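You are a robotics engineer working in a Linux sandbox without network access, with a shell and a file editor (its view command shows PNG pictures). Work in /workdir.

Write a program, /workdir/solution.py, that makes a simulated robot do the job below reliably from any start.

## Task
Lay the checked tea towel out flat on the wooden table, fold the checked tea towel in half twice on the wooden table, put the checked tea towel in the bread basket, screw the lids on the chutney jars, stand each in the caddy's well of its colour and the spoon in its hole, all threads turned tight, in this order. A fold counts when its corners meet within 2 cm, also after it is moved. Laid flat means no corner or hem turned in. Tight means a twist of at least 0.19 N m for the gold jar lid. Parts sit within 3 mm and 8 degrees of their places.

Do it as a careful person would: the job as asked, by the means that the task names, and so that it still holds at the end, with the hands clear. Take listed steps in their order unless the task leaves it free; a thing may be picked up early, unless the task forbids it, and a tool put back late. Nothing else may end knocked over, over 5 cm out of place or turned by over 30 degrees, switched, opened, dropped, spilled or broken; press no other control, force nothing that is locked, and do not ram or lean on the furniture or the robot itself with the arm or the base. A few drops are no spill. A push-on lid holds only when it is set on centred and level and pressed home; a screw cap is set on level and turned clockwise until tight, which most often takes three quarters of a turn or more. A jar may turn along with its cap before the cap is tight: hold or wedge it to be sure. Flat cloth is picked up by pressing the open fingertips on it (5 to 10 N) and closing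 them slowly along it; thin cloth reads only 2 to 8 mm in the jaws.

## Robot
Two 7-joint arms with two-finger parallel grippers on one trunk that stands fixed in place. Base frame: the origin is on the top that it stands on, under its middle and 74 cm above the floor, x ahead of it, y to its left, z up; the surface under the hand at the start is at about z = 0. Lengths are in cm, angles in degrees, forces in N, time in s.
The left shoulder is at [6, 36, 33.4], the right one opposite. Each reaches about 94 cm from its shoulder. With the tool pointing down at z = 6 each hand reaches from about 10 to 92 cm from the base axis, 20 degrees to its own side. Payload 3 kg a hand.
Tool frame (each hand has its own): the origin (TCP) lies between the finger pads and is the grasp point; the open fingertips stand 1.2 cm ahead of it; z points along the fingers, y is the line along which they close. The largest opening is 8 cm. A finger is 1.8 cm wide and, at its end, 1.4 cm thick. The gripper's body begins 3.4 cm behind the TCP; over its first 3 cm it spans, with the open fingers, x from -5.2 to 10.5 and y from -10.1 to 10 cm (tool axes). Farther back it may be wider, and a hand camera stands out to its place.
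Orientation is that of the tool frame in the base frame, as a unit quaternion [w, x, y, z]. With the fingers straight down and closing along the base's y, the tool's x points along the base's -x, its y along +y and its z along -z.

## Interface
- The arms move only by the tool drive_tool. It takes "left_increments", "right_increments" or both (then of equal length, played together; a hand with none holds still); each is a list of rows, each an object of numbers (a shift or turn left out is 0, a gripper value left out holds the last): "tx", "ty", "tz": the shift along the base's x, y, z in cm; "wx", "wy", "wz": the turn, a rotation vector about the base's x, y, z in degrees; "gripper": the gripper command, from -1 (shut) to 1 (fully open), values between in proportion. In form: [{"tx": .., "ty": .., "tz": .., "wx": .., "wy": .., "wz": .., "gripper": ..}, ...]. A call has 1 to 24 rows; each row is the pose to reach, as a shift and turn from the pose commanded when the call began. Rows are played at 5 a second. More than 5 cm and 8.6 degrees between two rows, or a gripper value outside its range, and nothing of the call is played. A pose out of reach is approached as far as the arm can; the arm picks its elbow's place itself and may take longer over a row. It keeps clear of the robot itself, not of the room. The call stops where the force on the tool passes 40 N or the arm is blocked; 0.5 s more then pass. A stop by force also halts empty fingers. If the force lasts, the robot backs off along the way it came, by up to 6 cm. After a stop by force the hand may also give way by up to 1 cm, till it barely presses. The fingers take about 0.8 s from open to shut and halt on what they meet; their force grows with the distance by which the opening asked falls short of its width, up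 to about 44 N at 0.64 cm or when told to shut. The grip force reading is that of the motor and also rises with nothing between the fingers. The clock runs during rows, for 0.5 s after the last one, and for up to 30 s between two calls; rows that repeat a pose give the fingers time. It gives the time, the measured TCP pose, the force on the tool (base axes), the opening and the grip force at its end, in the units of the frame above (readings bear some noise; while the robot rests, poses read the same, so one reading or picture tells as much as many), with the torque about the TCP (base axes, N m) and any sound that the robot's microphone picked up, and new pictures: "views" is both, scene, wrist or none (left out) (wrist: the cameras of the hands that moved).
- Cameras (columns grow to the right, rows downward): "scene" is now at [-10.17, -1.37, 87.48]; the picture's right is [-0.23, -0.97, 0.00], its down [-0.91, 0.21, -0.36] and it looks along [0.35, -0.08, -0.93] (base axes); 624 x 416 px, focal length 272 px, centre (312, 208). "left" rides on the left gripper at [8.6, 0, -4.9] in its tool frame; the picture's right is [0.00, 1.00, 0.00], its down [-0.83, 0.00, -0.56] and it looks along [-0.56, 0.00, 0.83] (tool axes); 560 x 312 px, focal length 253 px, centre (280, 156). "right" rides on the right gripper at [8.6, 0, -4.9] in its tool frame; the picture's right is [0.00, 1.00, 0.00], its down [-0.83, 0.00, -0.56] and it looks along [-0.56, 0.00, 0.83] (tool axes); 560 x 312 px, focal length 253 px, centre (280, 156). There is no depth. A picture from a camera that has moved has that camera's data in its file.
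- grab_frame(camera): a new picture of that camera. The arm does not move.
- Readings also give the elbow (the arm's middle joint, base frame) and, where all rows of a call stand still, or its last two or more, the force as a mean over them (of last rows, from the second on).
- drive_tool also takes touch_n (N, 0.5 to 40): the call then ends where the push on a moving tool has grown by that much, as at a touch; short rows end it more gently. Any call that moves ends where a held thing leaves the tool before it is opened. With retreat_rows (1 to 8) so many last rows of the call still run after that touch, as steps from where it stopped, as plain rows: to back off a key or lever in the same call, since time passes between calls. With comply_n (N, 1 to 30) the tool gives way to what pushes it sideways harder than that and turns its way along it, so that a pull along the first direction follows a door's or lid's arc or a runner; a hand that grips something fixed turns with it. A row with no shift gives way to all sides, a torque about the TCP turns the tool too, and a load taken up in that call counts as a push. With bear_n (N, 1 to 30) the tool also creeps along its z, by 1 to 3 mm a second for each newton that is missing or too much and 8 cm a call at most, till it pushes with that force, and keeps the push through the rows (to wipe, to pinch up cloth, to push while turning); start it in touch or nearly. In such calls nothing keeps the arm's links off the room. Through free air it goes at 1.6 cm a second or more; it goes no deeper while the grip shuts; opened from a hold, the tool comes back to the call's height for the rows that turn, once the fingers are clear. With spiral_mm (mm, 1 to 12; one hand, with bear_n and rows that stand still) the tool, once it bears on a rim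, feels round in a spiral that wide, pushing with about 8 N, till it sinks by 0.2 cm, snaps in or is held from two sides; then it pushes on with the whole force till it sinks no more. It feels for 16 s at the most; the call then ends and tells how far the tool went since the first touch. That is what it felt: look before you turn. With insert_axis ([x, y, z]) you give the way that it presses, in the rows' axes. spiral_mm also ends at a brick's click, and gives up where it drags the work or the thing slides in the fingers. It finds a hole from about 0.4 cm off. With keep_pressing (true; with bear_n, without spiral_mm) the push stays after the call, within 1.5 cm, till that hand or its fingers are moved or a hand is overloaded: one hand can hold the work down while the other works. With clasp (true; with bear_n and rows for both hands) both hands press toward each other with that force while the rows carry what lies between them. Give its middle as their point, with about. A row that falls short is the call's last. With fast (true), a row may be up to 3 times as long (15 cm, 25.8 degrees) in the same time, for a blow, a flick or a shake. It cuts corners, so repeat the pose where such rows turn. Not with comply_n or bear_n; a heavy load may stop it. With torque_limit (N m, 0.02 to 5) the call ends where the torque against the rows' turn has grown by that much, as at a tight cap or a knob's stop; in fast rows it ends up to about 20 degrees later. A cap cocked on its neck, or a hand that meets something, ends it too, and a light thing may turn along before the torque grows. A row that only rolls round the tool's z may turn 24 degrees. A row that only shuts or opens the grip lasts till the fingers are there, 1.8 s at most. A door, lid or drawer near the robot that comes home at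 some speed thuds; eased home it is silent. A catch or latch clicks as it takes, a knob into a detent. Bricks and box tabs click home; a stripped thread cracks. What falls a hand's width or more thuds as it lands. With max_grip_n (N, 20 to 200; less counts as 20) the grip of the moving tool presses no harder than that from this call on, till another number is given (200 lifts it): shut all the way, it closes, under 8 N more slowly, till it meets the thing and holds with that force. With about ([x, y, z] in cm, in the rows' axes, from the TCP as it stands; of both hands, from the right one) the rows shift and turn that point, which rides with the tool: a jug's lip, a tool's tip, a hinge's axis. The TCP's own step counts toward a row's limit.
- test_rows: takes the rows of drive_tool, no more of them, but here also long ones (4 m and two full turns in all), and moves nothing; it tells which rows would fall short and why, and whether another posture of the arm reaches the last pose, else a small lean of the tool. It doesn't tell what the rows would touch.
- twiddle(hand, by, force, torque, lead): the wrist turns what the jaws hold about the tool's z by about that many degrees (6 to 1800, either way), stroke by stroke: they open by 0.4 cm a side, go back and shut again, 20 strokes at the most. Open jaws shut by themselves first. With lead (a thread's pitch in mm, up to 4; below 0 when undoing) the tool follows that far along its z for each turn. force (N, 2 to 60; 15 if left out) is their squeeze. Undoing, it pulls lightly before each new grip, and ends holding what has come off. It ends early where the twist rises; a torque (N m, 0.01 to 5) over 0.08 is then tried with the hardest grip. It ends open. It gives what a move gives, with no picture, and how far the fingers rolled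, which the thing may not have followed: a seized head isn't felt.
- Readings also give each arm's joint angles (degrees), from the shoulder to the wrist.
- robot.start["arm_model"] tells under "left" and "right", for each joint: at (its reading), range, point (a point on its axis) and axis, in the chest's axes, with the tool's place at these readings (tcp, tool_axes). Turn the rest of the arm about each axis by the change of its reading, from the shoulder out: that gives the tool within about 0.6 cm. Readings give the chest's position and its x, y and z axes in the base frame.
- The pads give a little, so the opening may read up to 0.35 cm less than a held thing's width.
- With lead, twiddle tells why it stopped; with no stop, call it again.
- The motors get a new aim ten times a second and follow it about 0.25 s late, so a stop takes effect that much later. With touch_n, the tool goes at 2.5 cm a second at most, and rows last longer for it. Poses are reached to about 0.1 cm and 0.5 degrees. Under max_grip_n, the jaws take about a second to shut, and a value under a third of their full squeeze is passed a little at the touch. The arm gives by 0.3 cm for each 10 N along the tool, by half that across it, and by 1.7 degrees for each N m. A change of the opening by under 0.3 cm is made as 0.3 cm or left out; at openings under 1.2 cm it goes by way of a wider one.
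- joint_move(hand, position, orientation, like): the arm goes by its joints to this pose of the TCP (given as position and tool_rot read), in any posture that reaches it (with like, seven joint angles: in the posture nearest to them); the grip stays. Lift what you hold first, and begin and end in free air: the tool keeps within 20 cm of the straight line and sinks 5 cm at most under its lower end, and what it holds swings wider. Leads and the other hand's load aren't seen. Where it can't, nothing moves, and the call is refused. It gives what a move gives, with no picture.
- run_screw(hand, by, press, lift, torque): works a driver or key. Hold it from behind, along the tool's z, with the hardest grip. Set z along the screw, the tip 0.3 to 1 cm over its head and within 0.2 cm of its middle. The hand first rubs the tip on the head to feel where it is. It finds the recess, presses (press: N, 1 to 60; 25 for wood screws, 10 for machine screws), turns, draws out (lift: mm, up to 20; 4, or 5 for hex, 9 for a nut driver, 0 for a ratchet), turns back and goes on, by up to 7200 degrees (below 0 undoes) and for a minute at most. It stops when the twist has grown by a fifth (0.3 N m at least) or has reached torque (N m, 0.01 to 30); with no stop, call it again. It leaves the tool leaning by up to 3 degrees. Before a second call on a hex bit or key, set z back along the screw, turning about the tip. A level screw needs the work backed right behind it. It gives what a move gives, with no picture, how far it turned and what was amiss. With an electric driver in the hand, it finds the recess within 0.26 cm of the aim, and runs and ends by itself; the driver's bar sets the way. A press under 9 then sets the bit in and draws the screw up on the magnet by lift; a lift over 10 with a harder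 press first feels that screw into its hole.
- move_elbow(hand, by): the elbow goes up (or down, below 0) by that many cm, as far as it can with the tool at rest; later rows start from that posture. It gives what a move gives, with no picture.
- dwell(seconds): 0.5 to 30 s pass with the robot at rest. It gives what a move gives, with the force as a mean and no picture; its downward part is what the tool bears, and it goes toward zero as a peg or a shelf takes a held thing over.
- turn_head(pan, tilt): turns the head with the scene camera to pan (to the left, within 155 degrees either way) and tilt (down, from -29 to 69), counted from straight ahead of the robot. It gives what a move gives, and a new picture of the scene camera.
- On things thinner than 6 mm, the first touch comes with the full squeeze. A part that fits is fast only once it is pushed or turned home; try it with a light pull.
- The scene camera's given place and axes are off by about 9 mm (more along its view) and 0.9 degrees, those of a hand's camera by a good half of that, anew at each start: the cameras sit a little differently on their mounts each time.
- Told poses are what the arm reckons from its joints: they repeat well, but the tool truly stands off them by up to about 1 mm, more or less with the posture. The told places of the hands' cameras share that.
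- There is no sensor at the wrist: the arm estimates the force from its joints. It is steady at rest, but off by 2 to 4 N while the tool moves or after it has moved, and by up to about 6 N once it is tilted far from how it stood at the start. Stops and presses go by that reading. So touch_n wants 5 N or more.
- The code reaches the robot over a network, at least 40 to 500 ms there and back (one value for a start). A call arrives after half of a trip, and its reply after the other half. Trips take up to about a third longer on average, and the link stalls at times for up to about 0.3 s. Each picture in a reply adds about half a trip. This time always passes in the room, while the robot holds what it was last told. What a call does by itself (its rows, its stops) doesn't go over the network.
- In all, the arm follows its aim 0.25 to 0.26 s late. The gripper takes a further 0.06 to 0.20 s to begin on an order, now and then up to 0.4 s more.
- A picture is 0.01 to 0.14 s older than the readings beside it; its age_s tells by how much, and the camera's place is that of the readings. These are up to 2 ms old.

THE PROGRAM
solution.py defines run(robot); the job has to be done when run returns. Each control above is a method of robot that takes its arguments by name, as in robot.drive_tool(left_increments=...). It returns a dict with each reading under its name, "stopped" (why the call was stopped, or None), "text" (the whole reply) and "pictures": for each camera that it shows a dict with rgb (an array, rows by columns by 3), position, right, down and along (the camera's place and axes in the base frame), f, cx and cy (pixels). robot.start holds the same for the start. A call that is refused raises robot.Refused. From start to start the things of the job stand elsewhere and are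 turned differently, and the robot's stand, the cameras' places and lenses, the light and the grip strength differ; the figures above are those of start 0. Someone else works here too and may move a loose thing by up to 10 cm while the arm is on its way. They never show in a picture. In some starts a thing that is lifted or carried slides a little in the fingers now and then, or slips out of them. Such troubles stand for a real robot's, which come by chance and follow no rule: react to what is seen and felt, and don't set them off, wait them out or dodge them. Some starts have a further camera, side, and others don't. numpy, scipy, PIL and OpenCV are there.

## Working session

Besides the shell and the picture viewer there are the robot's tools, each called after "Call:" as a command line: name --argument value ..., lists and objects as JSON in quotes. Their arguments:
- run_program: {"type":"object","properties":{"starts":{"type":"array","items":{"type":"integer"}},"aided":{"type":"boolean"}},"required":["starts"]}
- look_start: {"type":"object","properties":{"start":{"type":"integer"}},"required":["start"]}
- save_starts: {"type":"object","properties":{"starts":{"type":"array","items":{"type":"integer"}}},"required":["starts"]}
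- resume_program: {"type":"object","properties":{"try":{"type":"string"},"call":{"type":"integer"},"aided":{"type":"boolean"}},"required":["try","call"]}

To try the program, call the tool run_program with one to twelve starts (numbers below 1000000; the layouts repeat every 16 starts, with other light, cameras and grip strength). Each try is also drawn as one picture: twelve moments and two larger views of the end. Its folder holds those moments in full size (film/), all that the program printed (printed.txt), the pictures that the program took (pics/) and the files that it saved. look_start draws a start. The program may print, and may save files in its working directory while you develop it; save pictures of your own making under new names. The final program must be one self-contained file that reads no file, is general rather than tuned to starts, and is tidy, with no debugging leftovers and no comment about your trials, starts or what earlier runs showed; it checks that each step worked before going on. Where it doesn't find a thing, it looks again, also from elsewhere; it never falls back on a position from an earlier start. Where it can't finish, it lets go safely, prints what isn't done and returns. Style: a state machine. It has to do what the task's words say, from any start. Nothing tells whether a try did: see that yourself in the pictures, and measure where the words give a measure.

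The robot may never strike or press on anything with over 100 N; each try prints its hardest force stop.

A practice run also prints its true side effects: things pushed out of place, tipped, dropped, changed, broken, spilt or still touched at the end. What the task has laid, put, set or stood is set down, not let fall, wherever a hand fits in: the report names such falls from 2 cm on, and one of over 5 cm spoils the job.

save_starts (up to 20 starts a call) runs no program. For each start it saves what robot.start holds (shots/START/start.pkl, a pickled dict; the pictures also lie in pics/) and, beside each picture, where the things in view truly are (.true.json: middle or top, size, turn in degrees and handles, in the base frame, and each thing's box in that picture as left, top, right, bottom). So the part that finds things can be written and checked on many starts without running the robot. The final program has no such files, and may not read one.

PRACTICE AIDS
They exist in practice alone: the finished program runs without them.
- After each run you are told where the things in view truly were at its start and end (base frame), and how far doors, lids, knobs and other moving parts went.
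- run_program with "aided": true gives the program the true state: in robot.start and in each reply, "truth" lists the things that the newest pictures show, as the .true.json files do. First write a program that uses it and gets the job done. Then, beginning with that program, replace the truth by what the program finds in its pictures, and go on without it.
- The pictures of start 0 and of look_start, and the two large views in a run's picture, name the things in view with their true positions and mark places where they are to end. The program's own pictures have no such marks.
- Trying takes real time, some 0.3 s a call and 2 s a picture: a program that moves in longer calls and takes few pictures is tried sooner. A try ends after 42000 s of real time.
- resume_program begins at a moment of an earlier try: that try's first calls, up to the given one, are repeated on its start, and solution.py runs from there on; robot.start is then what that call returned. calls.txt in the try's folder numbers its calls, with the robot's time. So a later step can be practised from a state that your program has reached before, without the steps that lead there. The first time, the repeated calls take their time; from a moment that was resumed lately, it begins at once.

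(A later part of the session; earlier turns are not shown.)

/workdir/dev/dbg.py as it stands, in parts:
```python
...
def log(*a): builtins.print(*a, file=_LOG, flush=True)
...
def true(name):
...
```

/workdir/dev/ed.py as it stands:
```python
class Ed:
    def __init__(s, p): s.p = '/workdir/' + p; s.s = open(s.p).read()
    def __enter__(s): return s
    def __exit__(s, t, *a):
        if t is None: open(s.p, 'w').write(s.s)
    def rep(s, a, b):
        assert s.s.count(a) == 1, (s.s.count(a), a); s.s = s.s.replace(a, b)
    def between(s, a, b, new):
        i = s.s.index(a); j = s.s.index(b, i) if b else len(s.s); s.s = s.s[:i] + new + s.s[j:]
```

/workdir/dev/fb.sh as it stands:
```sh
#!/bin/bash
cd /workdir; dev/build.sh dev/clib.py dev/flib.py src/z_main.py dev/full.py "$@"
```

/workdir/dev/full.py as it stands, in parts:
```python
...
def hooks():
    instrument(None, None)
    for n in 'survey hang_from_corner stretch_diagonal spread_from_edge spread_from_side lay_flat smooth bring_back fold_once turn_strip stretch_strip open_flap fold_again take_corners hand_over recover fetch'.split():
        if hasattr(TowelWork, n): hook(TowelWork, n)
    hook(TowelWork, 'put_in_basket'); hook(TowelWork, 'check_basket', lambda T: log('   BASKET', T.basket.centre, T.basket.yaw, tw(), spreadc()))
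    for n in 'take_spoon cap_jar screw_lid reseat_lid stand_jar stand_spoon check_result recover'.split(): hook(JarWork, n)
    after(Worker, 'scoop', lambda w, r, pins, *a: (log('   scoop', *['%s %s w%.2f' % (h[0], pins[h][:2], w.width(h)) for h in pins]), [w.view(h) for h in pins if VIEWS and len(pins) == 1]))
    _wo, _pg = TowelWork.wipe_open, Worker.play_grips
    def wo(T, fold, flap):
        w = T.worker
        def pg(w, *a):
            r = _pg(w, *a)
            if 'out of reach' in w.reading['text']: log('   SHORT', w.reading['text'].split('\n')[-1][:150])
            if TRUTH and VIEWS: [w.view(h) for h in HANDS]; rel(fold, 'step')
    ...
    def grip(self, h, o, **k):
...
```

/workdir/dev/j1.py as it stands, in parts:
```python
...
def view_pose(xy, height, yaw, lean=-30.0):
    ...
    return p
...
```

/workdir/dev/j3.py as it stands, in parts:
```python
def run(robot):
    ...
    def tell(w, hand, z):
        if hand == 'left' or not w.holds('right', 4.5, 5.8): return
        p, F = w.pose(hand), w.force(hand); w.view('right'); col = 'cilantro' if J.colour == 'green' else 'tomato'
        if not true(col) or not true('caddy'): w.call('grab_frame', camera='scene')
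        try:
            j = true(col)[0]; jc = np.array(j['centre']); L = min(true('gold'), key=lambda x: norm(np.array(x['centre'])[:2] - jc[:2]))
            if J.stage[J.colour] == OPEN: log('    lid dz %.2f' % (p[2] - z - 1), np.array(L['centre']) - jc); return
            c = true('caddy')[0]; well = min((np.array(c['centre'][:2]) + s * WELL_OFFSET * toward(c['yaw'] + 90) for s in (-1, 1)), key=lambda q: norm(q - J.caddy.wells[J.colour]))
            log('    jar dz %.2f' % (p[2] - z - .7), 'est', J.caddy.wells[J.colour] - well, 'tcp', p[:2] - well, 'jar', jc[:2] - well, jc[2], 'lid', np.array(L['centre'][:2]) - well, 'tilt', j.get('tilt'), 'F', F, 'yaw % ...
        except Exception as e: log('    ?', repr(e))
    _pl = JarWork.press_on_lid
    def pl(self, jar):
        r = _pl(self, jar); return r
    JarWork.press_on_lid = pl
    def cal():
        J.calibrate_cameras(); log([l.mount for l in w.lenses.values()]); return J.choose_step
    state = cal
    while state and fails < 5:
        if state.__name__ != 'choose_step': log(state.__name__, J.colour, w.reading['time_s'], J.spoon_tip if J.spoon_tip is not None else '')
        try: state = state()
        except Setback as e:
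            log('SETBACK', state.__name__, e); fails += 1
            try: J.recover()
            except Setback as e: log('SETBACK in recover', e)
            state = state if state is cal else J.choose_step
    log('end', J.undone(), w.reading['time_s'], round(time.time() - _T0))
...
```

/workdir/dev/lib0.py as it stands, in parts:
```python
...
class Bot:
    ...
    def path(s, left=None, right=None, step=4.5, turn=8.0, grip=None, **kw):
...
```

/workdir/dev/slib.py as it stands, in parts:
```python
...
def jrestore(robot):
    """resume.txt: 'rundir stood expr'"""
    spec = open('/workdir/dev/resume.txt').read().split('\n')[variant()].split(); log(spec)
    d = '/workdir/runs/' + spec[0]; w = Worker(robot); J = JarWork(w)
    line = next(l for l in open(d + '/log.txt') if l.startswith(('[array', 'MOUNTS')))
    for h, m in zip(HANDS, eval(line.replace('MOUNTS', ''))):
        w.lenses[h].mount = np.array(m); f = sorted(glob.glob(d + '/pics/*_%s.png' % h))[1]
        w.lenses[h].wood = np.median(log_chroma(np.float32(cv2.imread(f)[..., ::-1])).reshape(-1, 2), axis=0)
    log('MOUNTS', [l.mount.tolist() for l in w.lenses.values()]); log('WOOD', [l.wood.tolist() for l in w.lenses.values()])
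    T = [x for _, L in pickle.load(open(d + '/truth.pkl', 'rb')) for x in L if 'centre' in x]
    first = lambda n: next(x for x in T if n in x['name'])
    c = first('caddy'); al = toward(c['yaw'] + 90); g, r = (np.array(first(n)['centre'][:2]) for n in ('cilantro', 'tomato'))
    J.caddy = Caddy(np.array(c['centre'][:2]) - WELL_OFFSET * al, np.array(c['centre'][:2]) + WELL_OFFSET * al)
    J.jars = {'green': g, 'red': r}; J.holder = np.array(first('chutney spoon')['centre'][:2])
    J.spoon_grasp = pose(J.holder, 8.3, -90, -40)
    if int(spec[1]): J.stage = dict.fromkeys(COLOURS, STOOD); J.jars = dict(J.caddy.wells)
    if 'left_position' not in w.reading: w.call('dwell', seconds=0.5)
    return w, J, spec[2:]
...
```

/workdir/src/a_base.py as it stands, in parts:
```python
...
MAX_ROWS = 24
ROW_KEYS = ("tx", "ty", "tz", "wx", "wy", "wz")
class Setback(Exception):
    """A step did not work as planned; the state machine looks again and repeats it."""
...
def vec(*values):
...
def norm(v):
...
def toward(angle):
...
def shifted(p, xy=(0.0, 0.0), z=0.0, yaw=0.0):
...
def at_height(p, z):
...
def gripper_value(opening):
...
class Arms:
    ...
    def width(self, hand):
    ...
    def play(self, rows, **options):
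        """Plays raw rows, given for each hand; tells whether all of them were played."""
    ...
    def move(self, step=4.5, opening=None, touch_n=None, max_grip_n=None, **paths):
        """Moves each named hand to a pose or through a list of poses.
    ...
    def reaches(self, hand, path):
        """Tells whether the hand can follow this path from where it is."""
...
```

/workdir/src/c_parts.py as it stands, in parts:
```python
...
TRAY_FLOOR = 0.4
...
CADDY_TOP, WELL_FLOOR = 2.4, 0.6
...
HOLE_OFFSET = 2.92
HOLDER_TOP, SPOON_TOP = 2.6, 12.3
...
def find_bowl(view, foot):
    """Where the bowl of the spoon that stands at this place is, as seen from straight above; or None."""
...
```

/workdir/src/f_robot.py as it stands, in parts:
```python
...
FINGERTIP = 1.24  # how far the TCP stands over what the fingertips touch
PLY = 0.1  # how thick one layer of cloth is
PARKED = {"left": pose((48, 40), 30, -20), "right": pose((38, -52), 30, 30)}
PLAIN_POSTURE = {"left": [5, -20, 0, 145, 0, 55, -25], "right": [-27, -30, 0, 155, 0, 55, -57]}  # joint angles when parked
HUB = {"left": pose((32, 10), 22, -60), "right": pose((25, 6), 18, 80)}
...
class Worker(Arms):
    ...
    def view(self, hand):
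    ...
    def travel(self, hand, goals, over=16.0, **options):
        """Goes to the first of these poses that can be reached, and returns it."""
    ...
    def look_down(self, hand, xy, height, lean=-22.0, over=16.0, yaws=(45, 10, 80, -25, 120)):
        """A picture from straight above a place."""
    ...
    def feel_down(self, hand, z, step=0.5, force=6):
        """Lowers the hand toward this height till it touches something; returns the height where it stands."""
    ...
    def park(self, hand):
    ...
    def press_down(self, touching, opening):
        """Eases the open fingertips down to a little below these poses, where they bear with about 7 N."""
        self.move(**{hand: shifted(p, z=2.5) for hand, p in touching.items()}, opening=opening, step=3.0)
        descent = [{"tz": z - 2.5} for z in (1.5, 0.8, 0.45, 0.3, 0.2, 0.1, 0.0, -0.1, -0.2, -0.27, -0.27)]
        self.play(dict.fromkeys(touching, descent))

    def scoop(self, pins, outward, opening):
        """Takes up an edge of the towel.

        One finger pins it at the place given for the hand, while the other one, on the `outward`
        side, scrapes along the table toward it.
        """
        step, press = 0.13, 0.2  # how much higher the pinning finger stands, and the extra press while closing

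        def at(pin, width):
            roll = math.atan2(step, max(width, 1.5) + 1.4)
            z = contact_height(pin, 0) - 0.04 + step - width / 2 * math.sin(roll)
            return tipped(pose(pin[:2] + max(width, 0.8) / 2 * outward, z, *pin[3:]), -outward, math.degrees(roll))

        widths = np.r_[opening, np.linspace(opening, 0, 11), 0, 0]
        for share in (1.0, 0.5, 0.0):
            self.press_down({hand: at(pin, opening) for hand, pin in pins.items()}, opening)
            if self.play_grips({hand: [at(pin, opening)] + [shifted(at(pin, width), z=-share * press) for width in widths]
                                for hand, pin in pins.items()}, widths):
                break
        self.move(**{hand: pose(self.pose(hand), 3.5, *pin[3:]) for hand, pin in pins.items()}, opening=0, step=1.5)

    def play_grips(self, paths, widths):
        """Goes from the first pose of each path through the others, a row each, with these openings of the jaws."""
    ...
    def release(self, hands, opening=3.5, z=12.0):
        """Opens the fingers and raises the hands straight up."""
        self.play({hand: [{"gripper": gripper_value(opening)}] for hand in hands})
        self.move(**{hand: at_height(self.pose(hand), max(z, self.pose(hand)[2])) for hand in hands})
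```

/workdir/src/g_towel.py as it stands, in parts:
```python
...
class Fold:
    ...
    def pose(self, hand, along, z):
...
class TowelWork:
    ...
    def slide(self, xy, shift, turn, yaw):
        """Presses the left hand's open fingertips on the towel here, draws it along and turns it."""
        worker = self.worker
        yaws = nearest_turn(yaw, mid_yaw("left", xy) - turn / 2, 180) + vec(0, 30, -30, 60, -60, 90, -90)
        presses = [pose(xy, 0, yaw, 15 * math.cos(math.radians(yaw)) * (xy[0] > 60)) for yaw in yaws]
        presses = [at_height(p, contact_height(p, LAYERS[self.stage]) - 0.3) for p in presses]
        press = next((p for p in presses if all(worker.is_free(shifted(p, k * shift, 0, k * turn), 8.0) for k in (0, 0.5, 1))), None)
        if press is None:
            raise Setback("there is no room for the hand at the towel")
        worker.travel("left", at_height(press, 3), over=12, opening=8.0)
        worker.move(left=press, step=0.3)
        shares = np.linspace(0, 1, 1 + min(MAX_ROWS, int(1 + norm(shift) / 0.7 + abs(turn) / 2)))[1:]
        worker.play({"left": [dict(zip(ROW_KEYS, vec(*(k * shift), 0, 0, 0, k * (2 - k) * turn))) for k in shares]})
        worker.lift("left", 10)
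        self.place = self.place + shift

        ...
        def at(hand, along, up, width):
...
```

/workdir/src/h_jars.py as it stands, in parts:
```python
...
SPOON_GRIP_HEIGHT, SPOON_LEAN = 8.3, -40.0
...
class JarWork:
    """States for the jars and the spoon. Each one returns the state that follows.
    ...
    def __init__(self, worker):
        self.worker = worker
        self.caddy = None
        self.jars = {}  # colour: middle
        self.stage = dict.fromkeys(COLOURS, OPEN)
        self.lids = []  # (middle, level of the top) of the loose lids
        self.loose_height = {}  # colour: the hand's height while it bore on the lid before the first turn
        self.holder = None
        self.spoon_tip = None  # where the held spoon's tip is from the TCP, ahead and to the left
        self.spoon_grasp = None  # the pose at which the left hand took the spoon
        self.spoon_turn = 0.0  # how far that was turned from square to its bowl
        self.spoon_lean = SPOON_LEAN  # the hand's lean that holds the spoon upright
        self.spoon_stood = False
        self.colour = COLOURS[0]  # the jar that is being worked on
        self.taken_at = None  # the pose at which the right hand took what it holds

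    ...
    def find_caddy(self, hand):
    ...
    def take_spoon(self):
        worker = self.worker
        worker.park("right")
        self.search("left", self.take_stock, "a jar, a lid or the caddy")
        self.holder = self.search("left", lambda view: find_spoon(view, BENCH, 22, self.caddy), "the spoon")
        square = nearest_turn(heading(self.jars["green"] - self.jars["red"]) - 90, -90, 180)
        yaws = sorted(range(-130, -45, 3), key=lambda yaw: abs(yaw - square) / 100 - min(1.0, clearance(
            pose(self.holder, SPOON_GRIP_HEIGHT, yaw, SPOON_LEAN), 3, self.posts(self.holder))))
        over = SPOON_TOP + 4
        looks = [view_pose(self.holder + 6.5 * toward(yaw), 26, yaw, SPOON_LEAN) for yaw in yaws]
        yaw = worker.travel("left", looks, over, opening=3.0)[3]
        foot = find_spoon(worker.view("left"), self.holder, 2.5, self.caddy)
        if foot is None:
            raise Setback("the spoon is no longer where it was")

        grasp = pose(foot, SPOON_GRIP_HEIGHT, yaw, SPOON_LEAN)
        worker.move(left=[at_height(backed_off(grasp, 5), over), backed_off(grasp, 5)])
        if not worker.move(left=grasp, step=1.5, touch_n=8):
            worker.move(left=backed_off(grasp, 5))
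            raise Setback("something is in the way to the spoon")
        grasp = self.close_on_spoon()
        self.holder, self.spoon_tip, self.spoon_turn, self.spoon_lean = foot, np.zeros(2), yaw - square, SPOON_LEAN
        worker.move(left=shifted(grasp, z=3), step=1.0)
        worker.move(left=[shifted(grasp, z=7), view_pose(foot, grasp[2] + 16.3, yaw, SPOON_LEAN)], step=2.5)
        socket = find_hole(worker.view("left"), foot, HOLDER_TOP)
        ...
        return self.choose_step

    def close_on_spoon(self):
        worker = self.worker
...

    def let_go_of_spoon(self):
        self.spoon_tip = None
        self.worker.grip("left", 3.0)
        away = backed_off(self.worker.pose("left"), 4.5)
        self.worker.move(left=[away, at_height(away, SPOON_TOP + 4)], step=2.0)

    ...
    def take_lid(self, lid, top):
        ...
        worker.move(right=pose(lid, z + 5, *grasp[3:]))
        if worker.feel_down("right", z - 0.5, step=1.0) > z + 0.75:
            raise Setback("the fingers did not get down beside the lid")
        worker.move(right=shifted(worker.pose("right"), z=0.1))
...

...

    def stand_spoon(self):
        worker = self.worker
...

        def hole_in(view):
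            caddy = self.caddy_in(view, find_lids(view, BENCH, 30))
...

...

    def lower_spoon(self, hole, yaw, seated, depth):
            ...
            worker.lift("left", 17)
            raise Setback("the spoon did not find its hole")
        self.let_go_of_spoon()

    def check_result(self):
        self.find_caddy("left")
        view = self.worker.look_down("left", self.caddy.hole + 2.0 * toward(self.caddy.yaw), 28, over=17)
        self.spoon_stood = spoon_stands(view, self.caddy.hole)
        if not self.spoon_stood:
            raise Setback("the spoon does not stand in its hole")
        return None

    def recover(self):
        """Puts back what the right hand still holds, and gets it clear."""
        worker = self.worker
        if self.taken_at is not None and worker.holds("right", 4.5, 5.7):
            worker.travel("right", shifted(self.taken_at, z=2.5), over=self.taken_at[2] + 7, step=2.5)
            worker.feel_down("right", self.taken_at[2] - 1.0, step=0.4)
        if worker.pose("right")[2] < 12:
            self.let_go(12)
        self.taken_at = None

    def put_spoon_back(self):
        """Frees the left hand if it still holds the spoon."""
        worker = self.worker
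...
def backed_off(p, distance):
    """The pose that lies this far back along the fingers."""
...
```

```bash
cd /workdir && cat > /tmp/e.py <<'EOF'
import sys; sys.path.insert(0,'/workdir/dev')
from ed import Ed
with Ed('src/f_robot.py') as e:
    e.between('        widths = np.r_[opening, np.linspace(opening, 0, 11), 0, 0]', '        self.move(**{hand: pose(self.pose(hand), 3.5', '''        starts = {hand: at(pin, opening) for hand, pin in pins.items()}
        self.press_down(starts, opening)
        for share in (1.0, 0.5, 0.0):
            widths = np.r_[opening, np.linspace(opening, 0, math.ceil(opening / 0.37) + 1), 0, 0]
            if self.play_grips({hand: [starts[hand]] + [shifted(at(pin, width), z=-share * press) for width in widths]
                                for hand, pin in pins.items()}, widths):
                break
            opening = max(0.1, *(self.width(hand) for hand in pins))
            starts = {hand: shifted(self.pose(hand), z=PRESS_DEPTH) for hand in pins}
''')
    e.rep('''        descent = [{"tz": z - 2.5} for z in (1.5, 0.8, 0.45, 0.3, 0.2, 0.1, 0.0, -0.1, -0.2, -0.27, -0.27)]''',
          '''        descent = [{"tz": z - 2.5} for z in (1.5, 0.8, 0.45, 0.3, 0.2, 0.1, 0.0, -0.1, -0.2, -PRESS_DEPTH, -PRESS_DEPTH)]''')
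    e.rep('''PLY = 0.1  # how thick one layer of cloth is
''', '''PLY = 0.1  # how thick one layer of cloth is
PRESS_DEPTH = 0.27  # sent this far past a touch, the fingertips bear with about 7 N
''')
    e.rep('"""Eases the open fingertips down to a little below these poses, where they bear with about 7 N."""', '"""Eases the open fingertips down to these poses, where they touch, and on till they press."""')
    e.rep('''        self.play({hand: [{"gripper": gripper_value(opening)}] for hand in hands})''', '''        self.play({hand: [{"gripper": gripper_value(max(opening, self.width(hand)))}] for hand in hands})''')
with Ed('src/g_towel.py') as e:
    e.rep('''        shares = np.linspace(0, 1, 1 + min(MAX_ROWS, int(1 + norm(shift) / 0.7 + abs(turn) / 2)))[1:]
        worker.play({"left": [dict(zip(ROW_KEYS, vec(*(k * shift), 0, 0, 0, k * (2 - k) * turn))) for k in shares]})
''', '''        shares = np.linspace(0, 1, 1 + min(MAX_ROWS - 2, int(1 + norm(shift) / 0.7 + abs(turn) / 2)))[1:]
        rows = [dict(zip(ROW_KEYS, vec(*(k * shift), 0, 0, 0, k * (2 - k) * turn))) for k in shares]
        worker.play({"left": rows + [dict(rows[-1], tz=z) for z in (0.3, 0.8)]})
''')
with Ed('src/h_jars.py') as e:
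    e.rep('''        if worker.feel_down("right", z - 0.5, step=1.0) > z + 0.75:
            raise Setback("the fingers did not get down beside the lid")''', '''        if worker.feel_down("right", z + 0.8, step=1.0) > z + 1.0 or worker.feel_down("right", z - 0.5, step=0.25) > z + 0.75:
            raise Setback("the fingers did not get down beside the lid")''')
    e.rep('''            raise Setback("the spoon did not find its hole")
        self.let_go_of_spoon()
''', '''            raise Setback("the spoon did not find its hole")
        worker.move(left=pose(aim, z + 0.1, yaw, self.spoon_lean), step=0.3)
        self.let_go_of_spoon()
''')
    e.rep('''        self.worker.grip("left", 3.0)
        away =''', '''        for opening in (1.2, 3.0):
            self.worker.grip("left", opening)
        away =''')
    e.between('    def check_result(self):', '    def recover(self):', '''    def check_result(self):
        self.find_caddy("left")
        bowl = find_bowl(self.worker.look_down("left", self.caddy.hole, 28, over=17), self.caddy.hole)
        self.spoon_stood = bowl is not None
        if not self.spoon_stood:
            raise Setback("the spoon does not stand in its hole")
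        self.spoon_slant = bowl - self.caddy.hole
        return self.straighten_spoon if norm(self.spoon_slant) > 0.33 else None

    def straighten_spoon(self):
        """Takes the spoon where it leans in its hole, and tips it upright."""
        worker, hole, height = self.worker, self.caddy.hole, SPOON_GRIP_HEIGHT - TRAY_FLOOR
        yaw = self.yaw_at_hole()
        ahead = self.spoon_slant @ toward(yaw)
        self.reach_for_spoon(pose(hole + ahead * toward(yaw), WELL_FLOOR + height, yaw, SPOON_LEAN))
        worker.move(left=pose(hole, worker.pose("left")[2] + 0.05, yaw, SPOON_LEAN + math.degrees(ahead / height)), step=0.2)
        self.let_go_of_spoon()
        return self.check_result

''')
    e.rep('''        grasp = pose(foot, SPOON_GRIP_HEIGHT, yaw, SPOON_LEAN)
        worker.move(left=[at_height(backed_off(grasp, 5), over), backed_off(grasp, 5)])
        if not worker.move(left=grasp, step=1.5, touch_n=8):
            worker.move(left=backed_off(grasp, 5))
            raise Setback("something is in the way to the spoon")
        grasp = self.close_on_spoon()
''', '''        grasp = self.reach_for_spoon(pose(foot, SPOON_GRIP_HEIGHT, yaw, SPOON_LEAN))
''')
    e.rep('''        over = SPOON_TOP + 4
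        looks =''', '''        looks =''')
    e.rep('''looks, over, opening=3.0)[3]''', '''looks, SPOON_TOP + 4, opening=3.0)[3]''')
    e.rep('''    def close_on_spoon(self):''', '''    def reach_for_spoon(self, grasp):
        """Takes the standing spoon by its stem; returns the hand's pose."""
        worker, before = self.worker, backed_off(grasp, 5)
        worker.move(left=[at_height(before, SPOON_TOP + 4), before], opening=3.0)
        if not worker.move(left=grasp, step=1.5, touch_n=8):
            worker.move(left=before)
            raise Setback("something is in the way to the spoon")
        return self.close_on_spoon()

    def close_on_spoon(self):''')
    e.between('    def stand_spoon(self):', '        def hole_in(view):', '''    def yaw_at_hole(self):
        """Brings the left hand near the caddy; returns the yaw at which it holds the spoon there."""
        worker, hole = self.worker, self.caddy.hole
        worker.travel("left", pose((38, 20), 17, -90, SPOON_LEAN), over=17, step=3.0)
        for yaw in sorted(range(-150, -45, 3), key=lambda yaw: abs(yaw - self.caddy.yaw - self.spoon_turn)):
            if worker.reaches("left", [view_pose(hole, 25.5, yaw, SPOON_LEAN), pose(hole, SPOON_GRIP_HEIGHT, yaw, self.spoon_lean)]):
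                return yaw
        raise Setback("the spoon's hole is out of reach")

    def stand_spoon(self):
        worker = self.worker
        worker.park("right")
        seated, yaw = SPOON_GRIP_HEIGHT - TRAY_FLOOR + WELL_FLOOR, self.yaw_at_hole()

''')
    e.rep('''        self.spoon_stood = False
''', '''        self.spoon_stood = False
        self.spoon_slant = np.zeros(2)  # how far its bowl then is from over the hole
''')
with Ed('dev/full.py') as e:
    e.rep("stand_spoon check_result recover", "stand_spoon pick_up_spoon straighten_spoon check_result recover")
with Ed('dev/j3.py') as e:
    e.rep("    def cal():", """    def sp(tag):
        w.view('left'); t = true('chutney spoon'); c = true('caddy')
        if t and c:
            hole = np.array(c[0]['centre'][:2]) + HOLE_OFFSET * toward(c[0]['yaw'])
            log('   ', tag, 'spoon', np.array(t[0]['centre'][:2]) - hole, t[0]['centre'][2], t[0].get('tilt'), 'tcp', w.pose('left')[:2] - hole, w.pose('left')[2:], 'est', J.caddy.hole - hole, 'slant', J.spoon_slant, 'caddy', c[0]['centre'][:2])
    _lg, _cr = JarWork.let_go_of_spoon, JarWork.check_result
    def lg(self): sp('held'); _lg(self); sp('free')
    def check_result(self):
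        r = _cr(self); sp('checked'); return r
    JarWork.let_go_of_spoon, JarWork.check_result = lg, check_result
    def cal():""")
    e.rep("        if hand == 'left' or not", "        if hand == 'left': sp('felt')\n        if hand == 'left' or not")
    e.rep("while state and fails < 5:", "while state and fails < 5 and w.reading['time_s'] < 900:")
EOF
python3 /tmp/e.py && dev/build.sh dev/j3.py
```

```text
(no output)
```

Call:
run_program --starts '[55,56,64,57,54,59,53,63]' --aided true

```text
start 55: the program ran to its end; ended at 404 s after 284 calls; force stops 0; side effects: none; picture: runs/190_start55/film.png
truly, at the start (base frame, cm): checked tea towel middle [22.6, -24.2, 1.8], its own corners [[19.6, -16.6, 0.1], [14.1, -22.2, 2.0], [29.0, -35.4, 0.3], [36.9, -20.6, 0.1]], 31% lying open; wooden table top [36.9, -26.2, 0.0], turned -90.0 degrees; bread basket top [18.5, -58.3, 0.5], turned -86.0 degrees; wooden caddy middle [18.1, 4.0, 1.2], turned -104.0 degrees; cilantro chutney jar middle [30.9, 20.2, 3.0], turned -84.0 degrees; tomato chutney jar middle [23.2, 19.4, 3.0], turned -84.0 degrees; chutney spoon middle [19.6, 15.8, 6.3], turned -84.0 degrees; gold jar lid middle [15.4, 18.5, 1.1], turned -84.0 degrees; gold jar lid middle [7.7, 17.6, 1.1], turned -84.0 degrees; leaflet middle [64.2, -19.4, 13.3], turned -94.0 degrees; bread basket middle [18.5, -58.3, 2.0], turned -86.0 degrees
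truly, at the end (base frame, cm): checked tea towel middle [22.6, -24.2, 1.8], its own corners [[19.6, -16.6, 0.1], [14.1, -22.2, 2.0], [29.0, -35.4, 0.3], [36.9, -20.6, 0.1]], 31% lying open; wooden table top [36.9, -26.2, 0.0], turned -90.0 degrees; bread basket top [18.5, -58.3, 0.5], turned -86.0 degrees; wooden caddy middle [18.2, 4.1, 1.2], turned -104.0 degrees; cilantro chutney jar middle [14.7, 4.9, 3.2], turned 54.0 degrees; tomato chutney jar middle [21.9, 3.2, 3.2], turned 53.0 degrees; chutney spoon middle [17.7, 1.2, 6.6], turned 3.0 degrees; gold jar lid middle [14.7, 4.9, 5.5], turned -6.0 degrees; gold jar lid middle [21.9, 3.2, 5.5], turned 36.0 degrees; narrow dish middle [19.3, 19.1, 1.3], turned -84.0 degrees; bread basket middle [18.5, -58.3, 2.0], turned -86.0 degrees

start 56: the program ran to its end; ended at 390 s after 269 calls; force stops 0; side effects: none; picture: runs/190_start56/film.png
truly, at the start (base frame, cm): checked tea towel middle [22.6, -24.2, 1.8], its own corners [[19.6, -16.6, 0.1], [14.1, -22.2, 2.0], [29.0, -35.4, 0.3], [36.9, -20.6, 0.1]], 31% lying open; wooden table top [36.9, -26.2, 0.0], turned -90.0 degrees; bread basket top [20.0, -59.3, 0.5], turned -90.0 degrees; wooden caddy middle [23.3, 1.8, 1.2], turned -78.0 degrees; cilantro chutney jar middle [31.3, 21.7, 3.0], turned -84.0 degrees; tomato chutney jar middle [23.5, 20.9, 3.0], turned -84.0 degrees; chutney spoon middle [19.9, 17.3, 6.3], turned -84.0 degrees; gold jar lid middle [15.7, 20.1, 1.1], turned -84.0 degrees; gold jar lid middle [8.0, 19.3, 1.1], turned -84.0 degrees; leaflet middle [65.6, -23.4, 13.3], turned -94.0 degrees; bread basket middle [20.0, -59.3, 2.0], turned -90.0 degrees
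truly, at the end (base frame, cm): checked tea towel middle [22.6, -24.2, 1.8], its own corners [[19.6, -16.6, 0.1], [14.1, -22.2, 2.0], [29.0, -35.4, 0.3], [36.9, -20.6, 0.1]], 31% lying open; wooden table top [36.9, -26.2, 0.0], turned -90.0 degrees; bread basket top [20.0, -59.3, 0.5], turned -90.0 degrees; wooden caddy middle [23.2, 1.8, 1.2], turned -78.0 degrees; cilantro chutney jar middle [19.5, 1.1, 3.2], turned 59.0 degrees; tomato chutney jar middle [26.8, 2.5, 3.2], turned 55.0 degrees; chutney spoon middle [23.8, -1.1, 6.5], turned -77.0 degrees; gold jar lid middle [19.5, 1.1, 5.5], turned -6.0 degrees; gold jar lid middle [26.8, 2.5, 5.5], turned 35.0 degrees; narrow dish middle [19.6, 20.7, 1.3], turned -84.0 degrees; bread basket middle [20.0, -59.3, 2.0], turned -90.0 degrees; leaflet middle [65.6, -23.4, 13.3], turned -94.0 degrees

start 64: the program ran to its end; ended at 369 s after 253 calls; force stops 0; side effects: none; picture: runs/190_start64/film.png
truly, at the start (base frame, cm): checked tea towel middle [22.6, -24.2, 1.8], its own corners [[19.6, -16.6, 0.1], [14.1, -22.2, 2.0], [29.0, -35.4, 0.3], [36.9, -20.6, 0.1]], 31% lying open; wooden table top [36.9, -26.2, 0.0], turned -90.0 degrees; bread basket top [20.7, -56.4, 0.5], turned -77.0 degrees; wooden caddy middle [22.1, 2.3, 1.2], turned -101.0 degrees; cilantro chutney jar middle [30.8, 18.6, 3.0], turned -85.0 degrees; tomato chutney jar middle [23.0, 18.0, 3.0], turned -85.0 degrees; chutney spoon middle [19.4, 14.4, 6.3], turned -85.0 degrees; gold jar lid middle [15.2, 17.3, 1.1], turned -85.0 degrees; gold jar lid middle [7.4, 16.6, 1.1], turned -85.0 degrees; leaflet middle [64.6, -24.0, 13.3], turned -90.0 degrees; bread basket middle [20.7, -56.4, 2.0], turned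 -77.0 degrees
truly, at the end (base frame, cm): checked tea towel middle [22.6, -24.2, 1.8], its own corners [[19.6, -16.6, 0.1], [14.1, -22.2, 2.0], [29.0, -35.4, 0.3], [36.9, -20.6, 0.1]], 31% lying open; wooden table top [36.9, -26.2, 0.0], turned -90.0 degrees; bread basket top [20.7, -56.4, 0.5], turned -77.0 degrees; wooden caddy middle [22.1, 2.3, 1.2], turned -101.0 degrees; cilantro chutney jar middle [18.5, 3.1, 3.2], turned 50.0 degrees; tomato chutney jar middle [25.8, 1.7, 3.2], turned 52.0 degrees; chutney spoon middle [21.5, -0.5, 6.5], turned -93.0 degrees; gold jar lid middle [18.5, 3.1, 5.5], turned 2.0 degrees; gold jar lid middle [25.8, 1.7, 5.5], turned 34.0 degrees; narrow dish middle [19.1, 17.8, 1.3], turned -85.0 degrees; bread basket middle [20.7, -56.4, 2.0], turned -77.0 degrees; leaflet middle [64.6, -24.0, 13.3], turned -90.0 degrees

start 57: the program ran to its end; ended at 398 s after 292 calls; force stops 0; side effects: none; picture: runs/190_start57/film.png
truly, at the start (base frame, cm): checked tea towel middle [22.6, -24.2, 1.8], its own corners [[19.6, -16.6, 0.1], [14.1, -22.2, 2.0], [29.0, -35.4, 0.3], [36.9, -20.6, 0.1]], 31% lying open; wooden table top [36.9, -26.2, 0.0], turned -90.0 degrees; wooden caddy middle [20.8, 2.0, 1.2], turned -101.0 degrees; cilantro chutney jar middle [31.1, 17.5, 3.0], turned -90.0 degrees; tomato chutney jar middle [23.3, 17.5, 3.0], turned -90.0 degrees; chutney spoon middle [19.4, 14.3, 6.3], turned -90.0 degrees; gold jar lid middle [15.5, 17.5, 1.1], turned -90.0 degrees; gold jar lid middle [7.7, 17.5, 1.1], turned -90.0 degrees; leaflet middle [63.1, -25.7, 13.3], turned -81.0 degrees; bread basket middle [21.0, -57.7, 2.0], turned -86.0 degrees
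truly, at the end (base frame, cm): checked tea towel middle [22.6, -24.2, 1.8], its own corners [[19.6, -16.6, 0.1], [14.1, -22.2, 2.0], [29.0, -35.4, 0.3], [36.9, -20.6, 0.1]], 31% lying open; wooden table top [36.9, -26.2, 0.0], turned -90.0 degrees; wooden caddy middle [20.8, 2.1, 1.2], turned -101.0 degrees; cilantro chutney jar middle [17.3, 2.7, 3.2], turned 47.0 degrees; tomato chutney jar middle [24.5, 1.4, 3.2], turned 48.0 degrees; chutney spoon middle [20.3, -0.8, 6.5], turned -84.0 degrees; gold jar lid middle [17.3, 2.7, 5.5], turned -3.0 degrees; gold jar lid middle [24.5, 1.4, 5.5], turned 23.0 degrees; narrow dish middle [19.4, 17.7, 1.3], turned -90.0 degrees; bread basket middle [21.0, -57.7, 2.0], turned -86.0 degrees; leaflet middle [63.1, -25.7, 13.3], turned -81.0 degrees

start 54: the program ran to its end; ended at 382 s after 308 calls; force stops 0; side effects: none; picture: runs/190_start54/film.png
truly, at the start (base frame, cm): checked tea towel middle [22.6, -24.2, 1.8], its own corners [[19.6, -16.6, 0.1], [14.1, -22.2, 2.0], [29.0, -35.4, 0.3], [36.9, -20.6, 0.1]], 31% lying open; wooden table top [36.9, -26.2, 0.0], turned -90.0 degrees; bread basket top [22.2, -57.5, 0.5], turned -87.0 degrees; wooden caddy middle [20.6, 4.2, 1.2], turned -80.0 degrees; cilantro chutney jar middle [31.3, 18.7, 3.0], turned -92.0 degrees; tomato chutney jar middle [23.5, 18.9, 3.0], turned -92.0 degrees; chutney spoon middle [19.5, 15.8, 6.3], turned -92.0 degrees; gold jar lid middle [15.7, 19.1, 1.1], turned -92.0 degrees; gold jar lid middle [7.9, 19.3, 1.1], turned -92.0 degrees; leaflet middle [63.0, -21.8, 13.3], turned -87.0 degrees; bread basket middle [22.2, -57.5, 2.0], turned -87.0 degrees
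truly, at the end (base frame, cm): checked tea towel middle [22.6, -24.2, 1.8], its own corners [[19.6, -16.6, 0.1], [14.1, -22.2, 2.0], [29.0, -35.4, 0.3], [36.9, -20.6, 0.1]], 31% lying open; wooden table top [36.9, -26.2, 0.0], turned -90.0 degrees; bread basket top [22.2, -57.5, 0.5], turned -87.0 degrees; wooden caddy middle [20.6, 4.0, 1.2], turned -80.0 degrees; cilantro chutney jar middle [16.9, 3.4, 3.2], turned 44.0 degrees; tomato chutney jar middle [24.2, 4.6, 3.2], turned 43.0 degrees; chutney spoon middle [20.9, 1.0, 6.6], turned -76.0 degrees; gold jar lid middle [16.9, 3.4, 5.5], turned -5.0 degrees; gold jar lid middle [24.2, 4.6, 5.5], turned 27.0 degrees; narrow dish middle [19.7, 19.2, 1.3], turned -91.0 degrees; bread basket middle [22.2, -57.5, 2.0], turned -87.0 degrees; leaflet middle [63.0, -21.8, 13.3], turned -87.0 degrees

start 59: the program ran to its end; ended at 494 s after 336 calls; force stops 0; side effects: none; picture: runs/190_start59/film.png
truly, at the start (base frame, cm): checked tea towel middle [22.6, -24.2, 1.8], its own corners [[19.6, -16.6, 0.1], [14.1, -22.2, 2.0], [29.0, -35.4, 0.3], [36.9, -20.6, 0.1]], 31% lying open; wooden table top [36.9, -26.2, 0.0], turned -90.0 degrees; bread basket top [20.9, -57.5, 0.5], turned -90.0 degrees; wooden caddy middle [23.4, 5.2, 1.2], turned -102.0 degrees; cilantro chutney jar middle [31.3, 18.0, 3.0], turned -89.0 degrees; tomato chutney jar middle [23.5, 18.0, 3.0], turned -89.0 degrees; chutney spoon middle [19.6, 14.7, 6.3], turned -89.0 degrees; gold jar lid middle [15.7, 17.9, 1.1], turned -89.0 degrees; gold jar lid middle [7.9, 17.8, 1.1], turned -89.0 degrees; leaflet middle [65.8, -23.5, 13.3], turned -91.0 degrees; bread basket middle [20.9, -57.5, 2.0], turned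 -90.0 degrees
truly, at the end (base frame, cm): checked tea towel middle [22.6, -24.2, 1.8], its own corners [[19.6, -16.6, 0.1], [14.1, -22.2, 2.0], [29.0, -35.4, 0.3], [36.9, -20.6, 0.1]], 31% lying open; wooden table top [36.9, -26.2, 0.0], turned -90.0 degrees; bread basket top [20.9, -57.5, 0.5], turned -90.0 degrees; wooden caddy middle [23.6, 5.1, 1.2], turned -102.0 degrees; cilantro chutney jar middle [20.0, 5.9, 3.2], turned 48.0 degrees; tomato chutney jar middle [27.2, 4.3, 3.2], turned 47.0 degrees; chutney spoon middle [23.0, 2.1, 6.5], turned -98.0 degrees; gold jar lid middle [20.0, 5.9, 5.5], turned -1.0 degrees; gold jar lid middle [27.2, 4.3, 5.5], turned 29.0 degrees; narrow dish middle [19.5, 18.1, 1.3], turned -89.0 degrees; bread basket middle [20.9, -57.5, 2.0], turned -90.0 degrees; leaflet middle [65.8, -23.5, 13.3], turned -91.0 degrees

start 53: the program ran to its end; ended at 420 s after 287 calls; force stops 0; side effects: none; picture: runs/190_start53/film.png
truly, at the start (base frame, cm): checked tea towel middle [22.6, -24.2, 1.8], its own corners [[19.6, -16.6, 0.1], [14.1, -22.2, 2.0], [29.0, -35.4, 0.3], [36.9, -20.6, 0.1]], 31% lying open; wooden table top [36.9, -26.2, 0.0], turned -90.0 degrees; bread basket top [17.9, -57.8, 0.5], turned -83.0 degrees; wooden caddy middle [19.7, 2.0, 1.2], turned -118.0 degrees; cilantro chutney jar middle [31.1, 17.5, 3.0], turned -90.0 degrees; tomato chutney jar middle [23.3, 17.5, 3.0], turned -90.0 degrees; chutney spoon middle [19.4, 14.3, 6.3], turned -90.0 degrees; gold jar lid middle [15.5, 17.5, 1.1], turned -90.0 degrees; gold jar lid middle [7.7, 17.5, 1.1], turned -90.0 degrees; leaflet middle [63.0, -19.5, 13.3], turned -85.0 degrees; bread basket middle [17.9, -57.8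, 2.0], turned -83.0 degrees
truly, at the end (base frame, cm): checked tea towel middle [22.6, -24.2, 1.8], its own corners [[19.6, -16.6, 0.1], [14.1, -22.2, 2.0], [29.0, -35.4, 0.3], [36.9, -20.6, 0.1]], 31% lying open; wooden table top [36.9, -26.2, 0.0], turned -90.0 degrees; bread basket top [17.9, -57.8, 0.5], turned -83.0 degrees; wooden caddy middle [19.7, 2.0, 1.2], turned -118.0 degrees; cilantro chutney jar middle [16.5, 3.7, 3.2], turned 46.0 degrees; tomato chutney jar middle [23.0, 0.2, 3.2], turned 47.0 degrees; chutney spoon middle [18.5, -0.6, 6.5], turned -114.0 degrees; gold jar lid middle [16.5, 3.7, 5.5], turned -3.0 degrees; gold jar lid middle [23.0, 0.2, 5.5], turned 30.0 degrees; narrow dish middle [19.4, 17.7, 1.3], turned -90.0 degrees; bread basket middle [17.9, -57.8, 2.0], turned -83.0 degrees; leaflet middle [63.0, -19.5, 13.3], turned -85.0 degrees

start 63: the program ran to its end; ended at 428 s after 276 calls; force stops 0; side effects: none; picture: runs/190_start63/film.png
truly, at the start (base frame, cm): checked tea towel middle [22.6, -24.2, 1.8], its own corners [[19.6, -16.6, 0.1], [14.1, -22.2, 2.0], [29.0, -35.4, 0.3], [36.9, -20.6, 0.1]], 31% lying open; wooden table top [36.9, -26.2, 0.0], turned -90.0 degrees; wooden caddy middle [20.0, 4.3, 1.2], turned -101.0 degrees; cilantro chutney jar middle [31.1, 17.5, 3.0], turned -90.0 degrees; tomato chutney jar middle [23.3, 17.5, 3.0], turned -90.0 degrees; chutney spoon middle [19.4, 14.3, 6.3], turned -90.0 degrees; gold jar lid middle [15.5, 17.5, 1.1], turned -90.0 degrees; gold jar lid middle [7.7, 17.5, 1.1], turned -90.0 degrees; leaflet middle [63.1, -20.4, 13.3], turned -88.0 degrees; bread basket middle [20.7, -57.3, 2.0], turned -81.0 degrees
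truly, at the end (base frame, cm): checked tea towel middle [22.6, -24.2, 1.8], its own corners [[19.6, -16.6, 0.1], [14.1, -22.2, 2.0], [29.0, -35.4, 0.3], [36.9, -20.6, 0.1]], 31% lying open; wooden table top [36.9, -26.2, 0.0], turned -90.0 degrees; wooden caddy middle [20.0, 4.2, 1.2], turned -101.0 degrees; cilantro chutney jar middle [16.4, 4.9, 3.2], turned 47.0 degrees; tomato chutney jar middle [23.7, 3.5, 3.2], turned 47.0 degrees; chutney spoon middle [19.5, 1.4, 6.5], turned 168.0 degrees; gold jar lid middle [16.4, 4.9, 5.5], turned -2.0 degrees; gold jar lid middle [23.7, 3.5, 5.5], turned 29.0 degrees; narrow dish middle [19.4, 17.7, 1.3], turned -90.0 degrees; bread basket middle [20.7, -57.3, 2.0], turned -81.0 degrees; leaflet middle [63.1, -20.4, 13.3], turned -88.0 degrees
```

```bash
cd /workdir && for s in 55 56 64 57 54 59 53 63; do echo == $s; grep SETBACK runs/190_start$s/log.txt; sed -n '/^stand_spoon/,$p' runs/190_start$s/log.txt | grep -v noreach | sed 's/ caddy.*//; s/  */ /g' | cut -c1-170; done; python3 dev/turn.py 190
```

```text
== 55
SETBACK take_spoon stopped in row 16 (left hand): the held thing left the tool
stand_spoon green 367.2 [1.3 0. ]
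 felt spoon [-0.04 -0.15] 6.6 1 tcp [0.19 1.06] [ 8.6 -102.37 45.14 0.05] est [-0.08 -0.09] slant [0. 0.]
 held spoon [ 0.11 -0.07] 6.6 1 tcp [0.39 1.17] [ 8.69 -101.9 45.2 -0.5 ] est [-0.03 -0.1 ] slant [0. 0.]
 free spoon [ 0.21 -0.07] 6.6 2 tcp [1.04 4.35] [ 16.28 -101.93 45.13 -0.58] est [-0.03 -0.1 ] slant [0. 0.]
check_result green 396.6 
 checked spoon [ 0.21 -0.07] 6.6 2 tcp [ 4.36 -4.38] [ 20.24 -44.88 -21.81 -0.03] est [ 0.06 -0.04] slant [ 0.13 -0.19]
end [] 403.2 455
== 56
stand_spoon green 347.8 [0.02 0.06]
 felt spoon [-0.11 -0.04] 8.1 1 tcp [-0.17 -0.1 ] [ 10.06 -89.79 -40.2 -0.1 ] est [-0.18 -0.19] slant [0. 0.]
 felt spoon [-0.11 -0.44] 8.3 1 tcp [-0.19 -0.57] [ 10.27 -89.79 -40.2 -0.1 ] est [-0.18 -0.19] slant [0. 0.]
 felt spoon [-0.11 0.16] 6.6 2 tcp [-0.21 0.14] [ 8.47 -90.16 -39.79 0.2 ] est [-0.18 -0.19] slant [0. 0.]
 held spoon [-0.11 0.06] 6.6 1 tcp [-0.15 -0.05] [ 8.55 -90.13 -40.02 0.12] est [-0.18 -0.19] slant [0. 0.]
 free spoon [-0.01 -0.04] 6.5 0 tcp [-0.23 -2.99] [ 16.34 -90.13 -40.02 0.12] est [-0.18 -0.19] slant [0. 0.]
check_result green 384.3 
 checked spoon [-0.01 -0.04] 6.5 0 tcp [ 4.19 -4.48] [ 20.22 -45.24 -21.99 -0.3 ] est [-0.11 -0.16] slant [ 0.14 -0. ]
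end [] 389.6 491
== 64
stand_spoon green 334.8 [0.09 0.1 ]
 felt spoon [-0.04 -0.03] 6.5 0 tcp [-0.01 0.04] [ 8.59 -108.25 -39.85 -0.04] est [-0.04 0.07] slant [0. 0.]
 held spoon [-0.04 0.07] 6.6 0 tcp [-0.07 0.1 ] [ 8.68 -107.86 -40.2 0.05] est [-0.04 0.07] slant [0. 0.]
 free spoon [-0.04 0.07] 6.5 0 tcp [-0.96 -2.72] [ 16.27 -107.87 -40.05 0.07] est [-0.04 0.07] slant [0. 0.]
check_result green 362.8 
 checked spoon [-0.04 0.07] 6.5 0 tcp [ 4.34 -4.35] [ 20.25 -44.94 -21.87 0.07] est [-0. 0.06] slant [-0.14 -0.03]
end [] 368.2 474
== 57
SETBACK cap_jar the fingers did not get down beside the lid
stand_spoon green 364.2 [ 0.25 -0.01]
 felt spoon [ 0.06 -0.03] 6.5 0 tcp [0.09 0.16] [ 8.59 -98.74 -40.22 -0.18] est [ 0.07 -0.1 ] slant [0. 0.]
 held spoon [ 0.06 -0.03] 6.7 0 tcp [0.09 0.14] [ 8.68 -99.27 -40.11 0.33] est [ 0.07 -0.1 ] slant [0. 0.]
 free spoon [ 0.06 -0.03] 6.5 0 tcp [-0.42 -2.73] [ 16.31 -99.35 -39.93 0.32] est [ 0.07 -0.1 ] slant [0. 0.]
check_result green 392.2 
 checked spoon [ 0.06 -0.03] 6.5 0 tcp [ 4.4 -4.44] [ 20.2 -44.88 -21.99 -0.23] est [ 0.14 -0.07] slant [-0.03 0.01]
end [] 397.4 518
== 54
stand_spoon green 325.0 [ 0.1 -0.01]
 felt spoon [-0.01 -0.02] 8.2 2 tcp [ 0.03 -0.05] [ 10.15 -90.05 -39.95 -0.1 ] est [-0.09 -0.11] slant [0. 0.]
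 felt spoon [-0.01 -0.42] 8.3 2 tcp [-0.02 -0.45] [ 10.27 -90.05 -39.95 -0.1 ] est [-0.09 -0.11] slant [0. 0.]
 felt spoon [0.09 0.18] 6.6 2 tcp [0.08 0.24] [ 8.49 -90.05 -39.95 -0.1 ] est [-0.09 -0.11] slant [0. 0.]
 held spoon [-0.11 0.08] 6.6 2 tcp [-0.05 0.1 ] [ 8.57 -89.55 -40.3 0.42] est [-0.09 -0.01] slant [0. 0.]
 free spoon [-0.21 0.58] 6.5 7 tcp [-0.03 -2.8 ] [ 16.26 -89.42 -40.12 0.3 ] est [-0.09 -0.01] slant [0. 0.]
check_result green 357.6 
 checked spoon [-0.21 0.58] 6.5 7 tcp [ 4.29 -4.4 ] [ 20.21 -44.89 -21.89 -0.18] est [ 0.02 -0.12] slant [-0.22 0.93]
straighten_spoon green 362.1 
 held spoon [-0.01 -0.12] 6.5 1 tcp [0. 0.02] [ 8.52 -90.02 -46.93 0.26] est [ 0.02 -0.02] slant [-0.22 0.93]
 free spoon [-0.21 -0.12] 6.6 2 tcp [ 0.01 -3.28] [ 16.27 -90.06 -46.67 0.15] est [ 0.02 -0.02] slant [-0.22 0.93]
check_result green 377.4 
 checked spoon [-0.21 -0.12] 6.6 2 tcp [ 4.27 -4.42] [ 20.18 -45.33 -21.95 0.21] est [ 0.01 -0.06] slant [-0.31 -0.09]
end [] 381.9 490
== 59
stand_spoon green 375.1 [0.03 0.07]
 felt spoon [-0.04 0.15] 8.0 2 tcp [-0.11 0.04] [ 9.9 -110.61 -40.28 0.16] est [-0.16 0.02] slant [0. 0.]
 felt spoon [-0.24 -0.25] 8.3 2 tcp [-0.31 -0.28] [ 10.26 -111.25 -40.09 0.23] est [-0.16 0.02] slant [0. 0.]
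 felt spoon [-0.04 0.25] 6.6 3 tcp [-0.08 0.21] [ 8.47 -111.17 -39.68 -0.19] est [-0.16 0.02] slant [0. 0.]
 held spoon [-0.04 0.15] 6.6 2 tcp [-0.11 0.11] [ 8.56 -110.76 -40.33 0.28] est [-0.16 0.12] slant [0. 0.]
 free spoon [-0.04 0.55] 6.5 6 tcp [-1.24 -2.6 ] [ 16.34 -110.74 -40.25 0.22] est [-0.16 0.12] slant [0. 0.]
check_result green 415.1 
 checked spoon [-0.04 0.55] 6.5 6 tcp [ 4.26 -4.35] [ 20.26 -45.01 -21.92 -0.1 ] est [-0.03 -0. ] slant [-0.1 0.9]
straighten_spoon green 421.4 
 held spoon [ 0.06 -0.15] 6.6 0 tcp [ 0.1 -0. ] [ 8.47 -110.51 -45.83 -0.01] est [ 0.07 -0. ] slant [-0.1 0.9]
 free spoon [0.26 0.55] 6.5 7 tcp [-1.05 -3.06] [ 16.36 -110.65 -45.59 -0.1 ] est [ 0.07 -0. ] slant [-0.1 0.9]
check_result green 439.4 
 checked spoon [0.26 0.55] 6.5 7 tcp [ 4.37 -4.47] [ 20.31 -45.24 -22.11 0.29] est [ 0.07 -0.06] slant [0.28 1. ]
straighten_spoon green 445.8 
 held spoon [-0.04 -0.15] 6.6 2 tcp [-0. -0.08] [ 8.56 -111.14 -47.72 -0.35] est [-0.03 -0.06] slant [0.28 1. ]
 free spoon [ 0.36 -0.05] 6.6 3 tcp [-1.2 -3.11] [ 16.29 -111.13 -47.51 -0.32] est [-0.03 -0.06] slant [0.28 1. ]
check_result green 463.8 
 checked spoon [ 0.36 -0.05] 6.6 3 tcp [ 4.33 -4.45] [ 20.3 -44.64 -22.13 -0.12] est [-0.02 -0.06] slant [ 0.5 -0.18]
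straighten_spoon green 470.2 
 held spoon [-0.09 -0.04] 6.5 0 tcp [-0.07 -0.06] [ 8.53 -111.12 -40.25 0.07] est [-0.07 -0.05] slant [ 0.5 -0.18]
 free spoon [ 0.01 -0.14] 6.5 1 tcp [-1.17 -2.69] [ 16.31 -111.19 -39.71 0.15] est [-0.07 -0.05] slant [ 0.5 -0.18]
check_result green 487.2 
 checked spoon [ 0.01 -0.14] 6.5 1 tcp [ 4.24 -4.39] [ 20.26 -45.07 -22.05 0.21] est [-0.06 -0.05] slant [ 0.04 -0.25]
end [] 493.4 585
== 53
stand_spoon green 376.9 [ 0.21 -0.09]
 felt spoon [ 0.17 -0.02] 6.5 0 tcp [0.21 0.04] [ 8.49 -128.85 -40.14 -0.12] est [-0.08 0.02] slant [0. 0.]
 held spoon [ 0.17 -0.02] 6.6 0 tcp [0.2 0.08] [ 8.58 -128.86 -40.24 -0.07] est [-0.08 0.02] slant [0. 0.]
 free spoon [0.17 0.08] 6.5 1 tcp [-1.7 -2.15] [ 16.3 -129.06 -40.03 0.02] est [-0.08 0.02] slant [0. 0.]
check_result green 412.6 
 checked spoon [ 0.17 -0.02] 6.5 0 tcp [ 4.34 -4.29] [ 20.27 -44.75 -22.06 -0.35] est [0.01 0.07] slant [0.21 0.01]
end [] 419.0 541
== 63
SETBACK take_spoon stopped in row 17 (left hand): the held thing left the tool
stand_spoon green 387.5 [1.3 0. ]
 felt spoon [0.06 0.07] 6.6 1 tcp [0.31 1.18] [ 8.5 -102.08 45.01 -0.09] est [-0.02 -0.01] slant [0. 0.]
 held spoon [0.06 0.07] 6.6 1 tcp [0.31 1.17] [ 8.6 -102.08 45.01 -0.09] est [-0.02 -0.01] slant [0. 0.]
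 free spoon [0.06 0.17] 6.5 1 tcp [1.01 4.37] [ 16.29 -102.11 44.94 -0.18] est [-0.02 -0.01] slant [0. 0.]
check_result green 419.5 
 checked spoon [0.06 0.07] 6.5 1 tcp [ 4.38 -4.37] [ 20.23 -44.62 -22.09 -0.22] est [ 0.08 -0. ] slant [ 0.03 -0.03]
end [] 426.9 469
start53 cila 354 (first -55 last -49) toma 354 (first -23 last -17)
start54 cila 354 (first -55 last -49) toma 352 (first -24 last -16)
start55 cila 355 (first -65 last -60) toma 353 (first -24 last -17)
start56 cila 0 (first -65 last -65) toma 357 (first -23 last -20)
start57 cila 355 (first -55 last -50) toma 355 (first -30 last -25)
start59 cila 354 (first -55 last -49) toma 354 (first -24 last -18)
start63 cila 354 (first -55 last -49) toma 354 (first -24 last -18)
start64 cila 353 (first -55 last -48) toma 354 (first -24 last -18)
```

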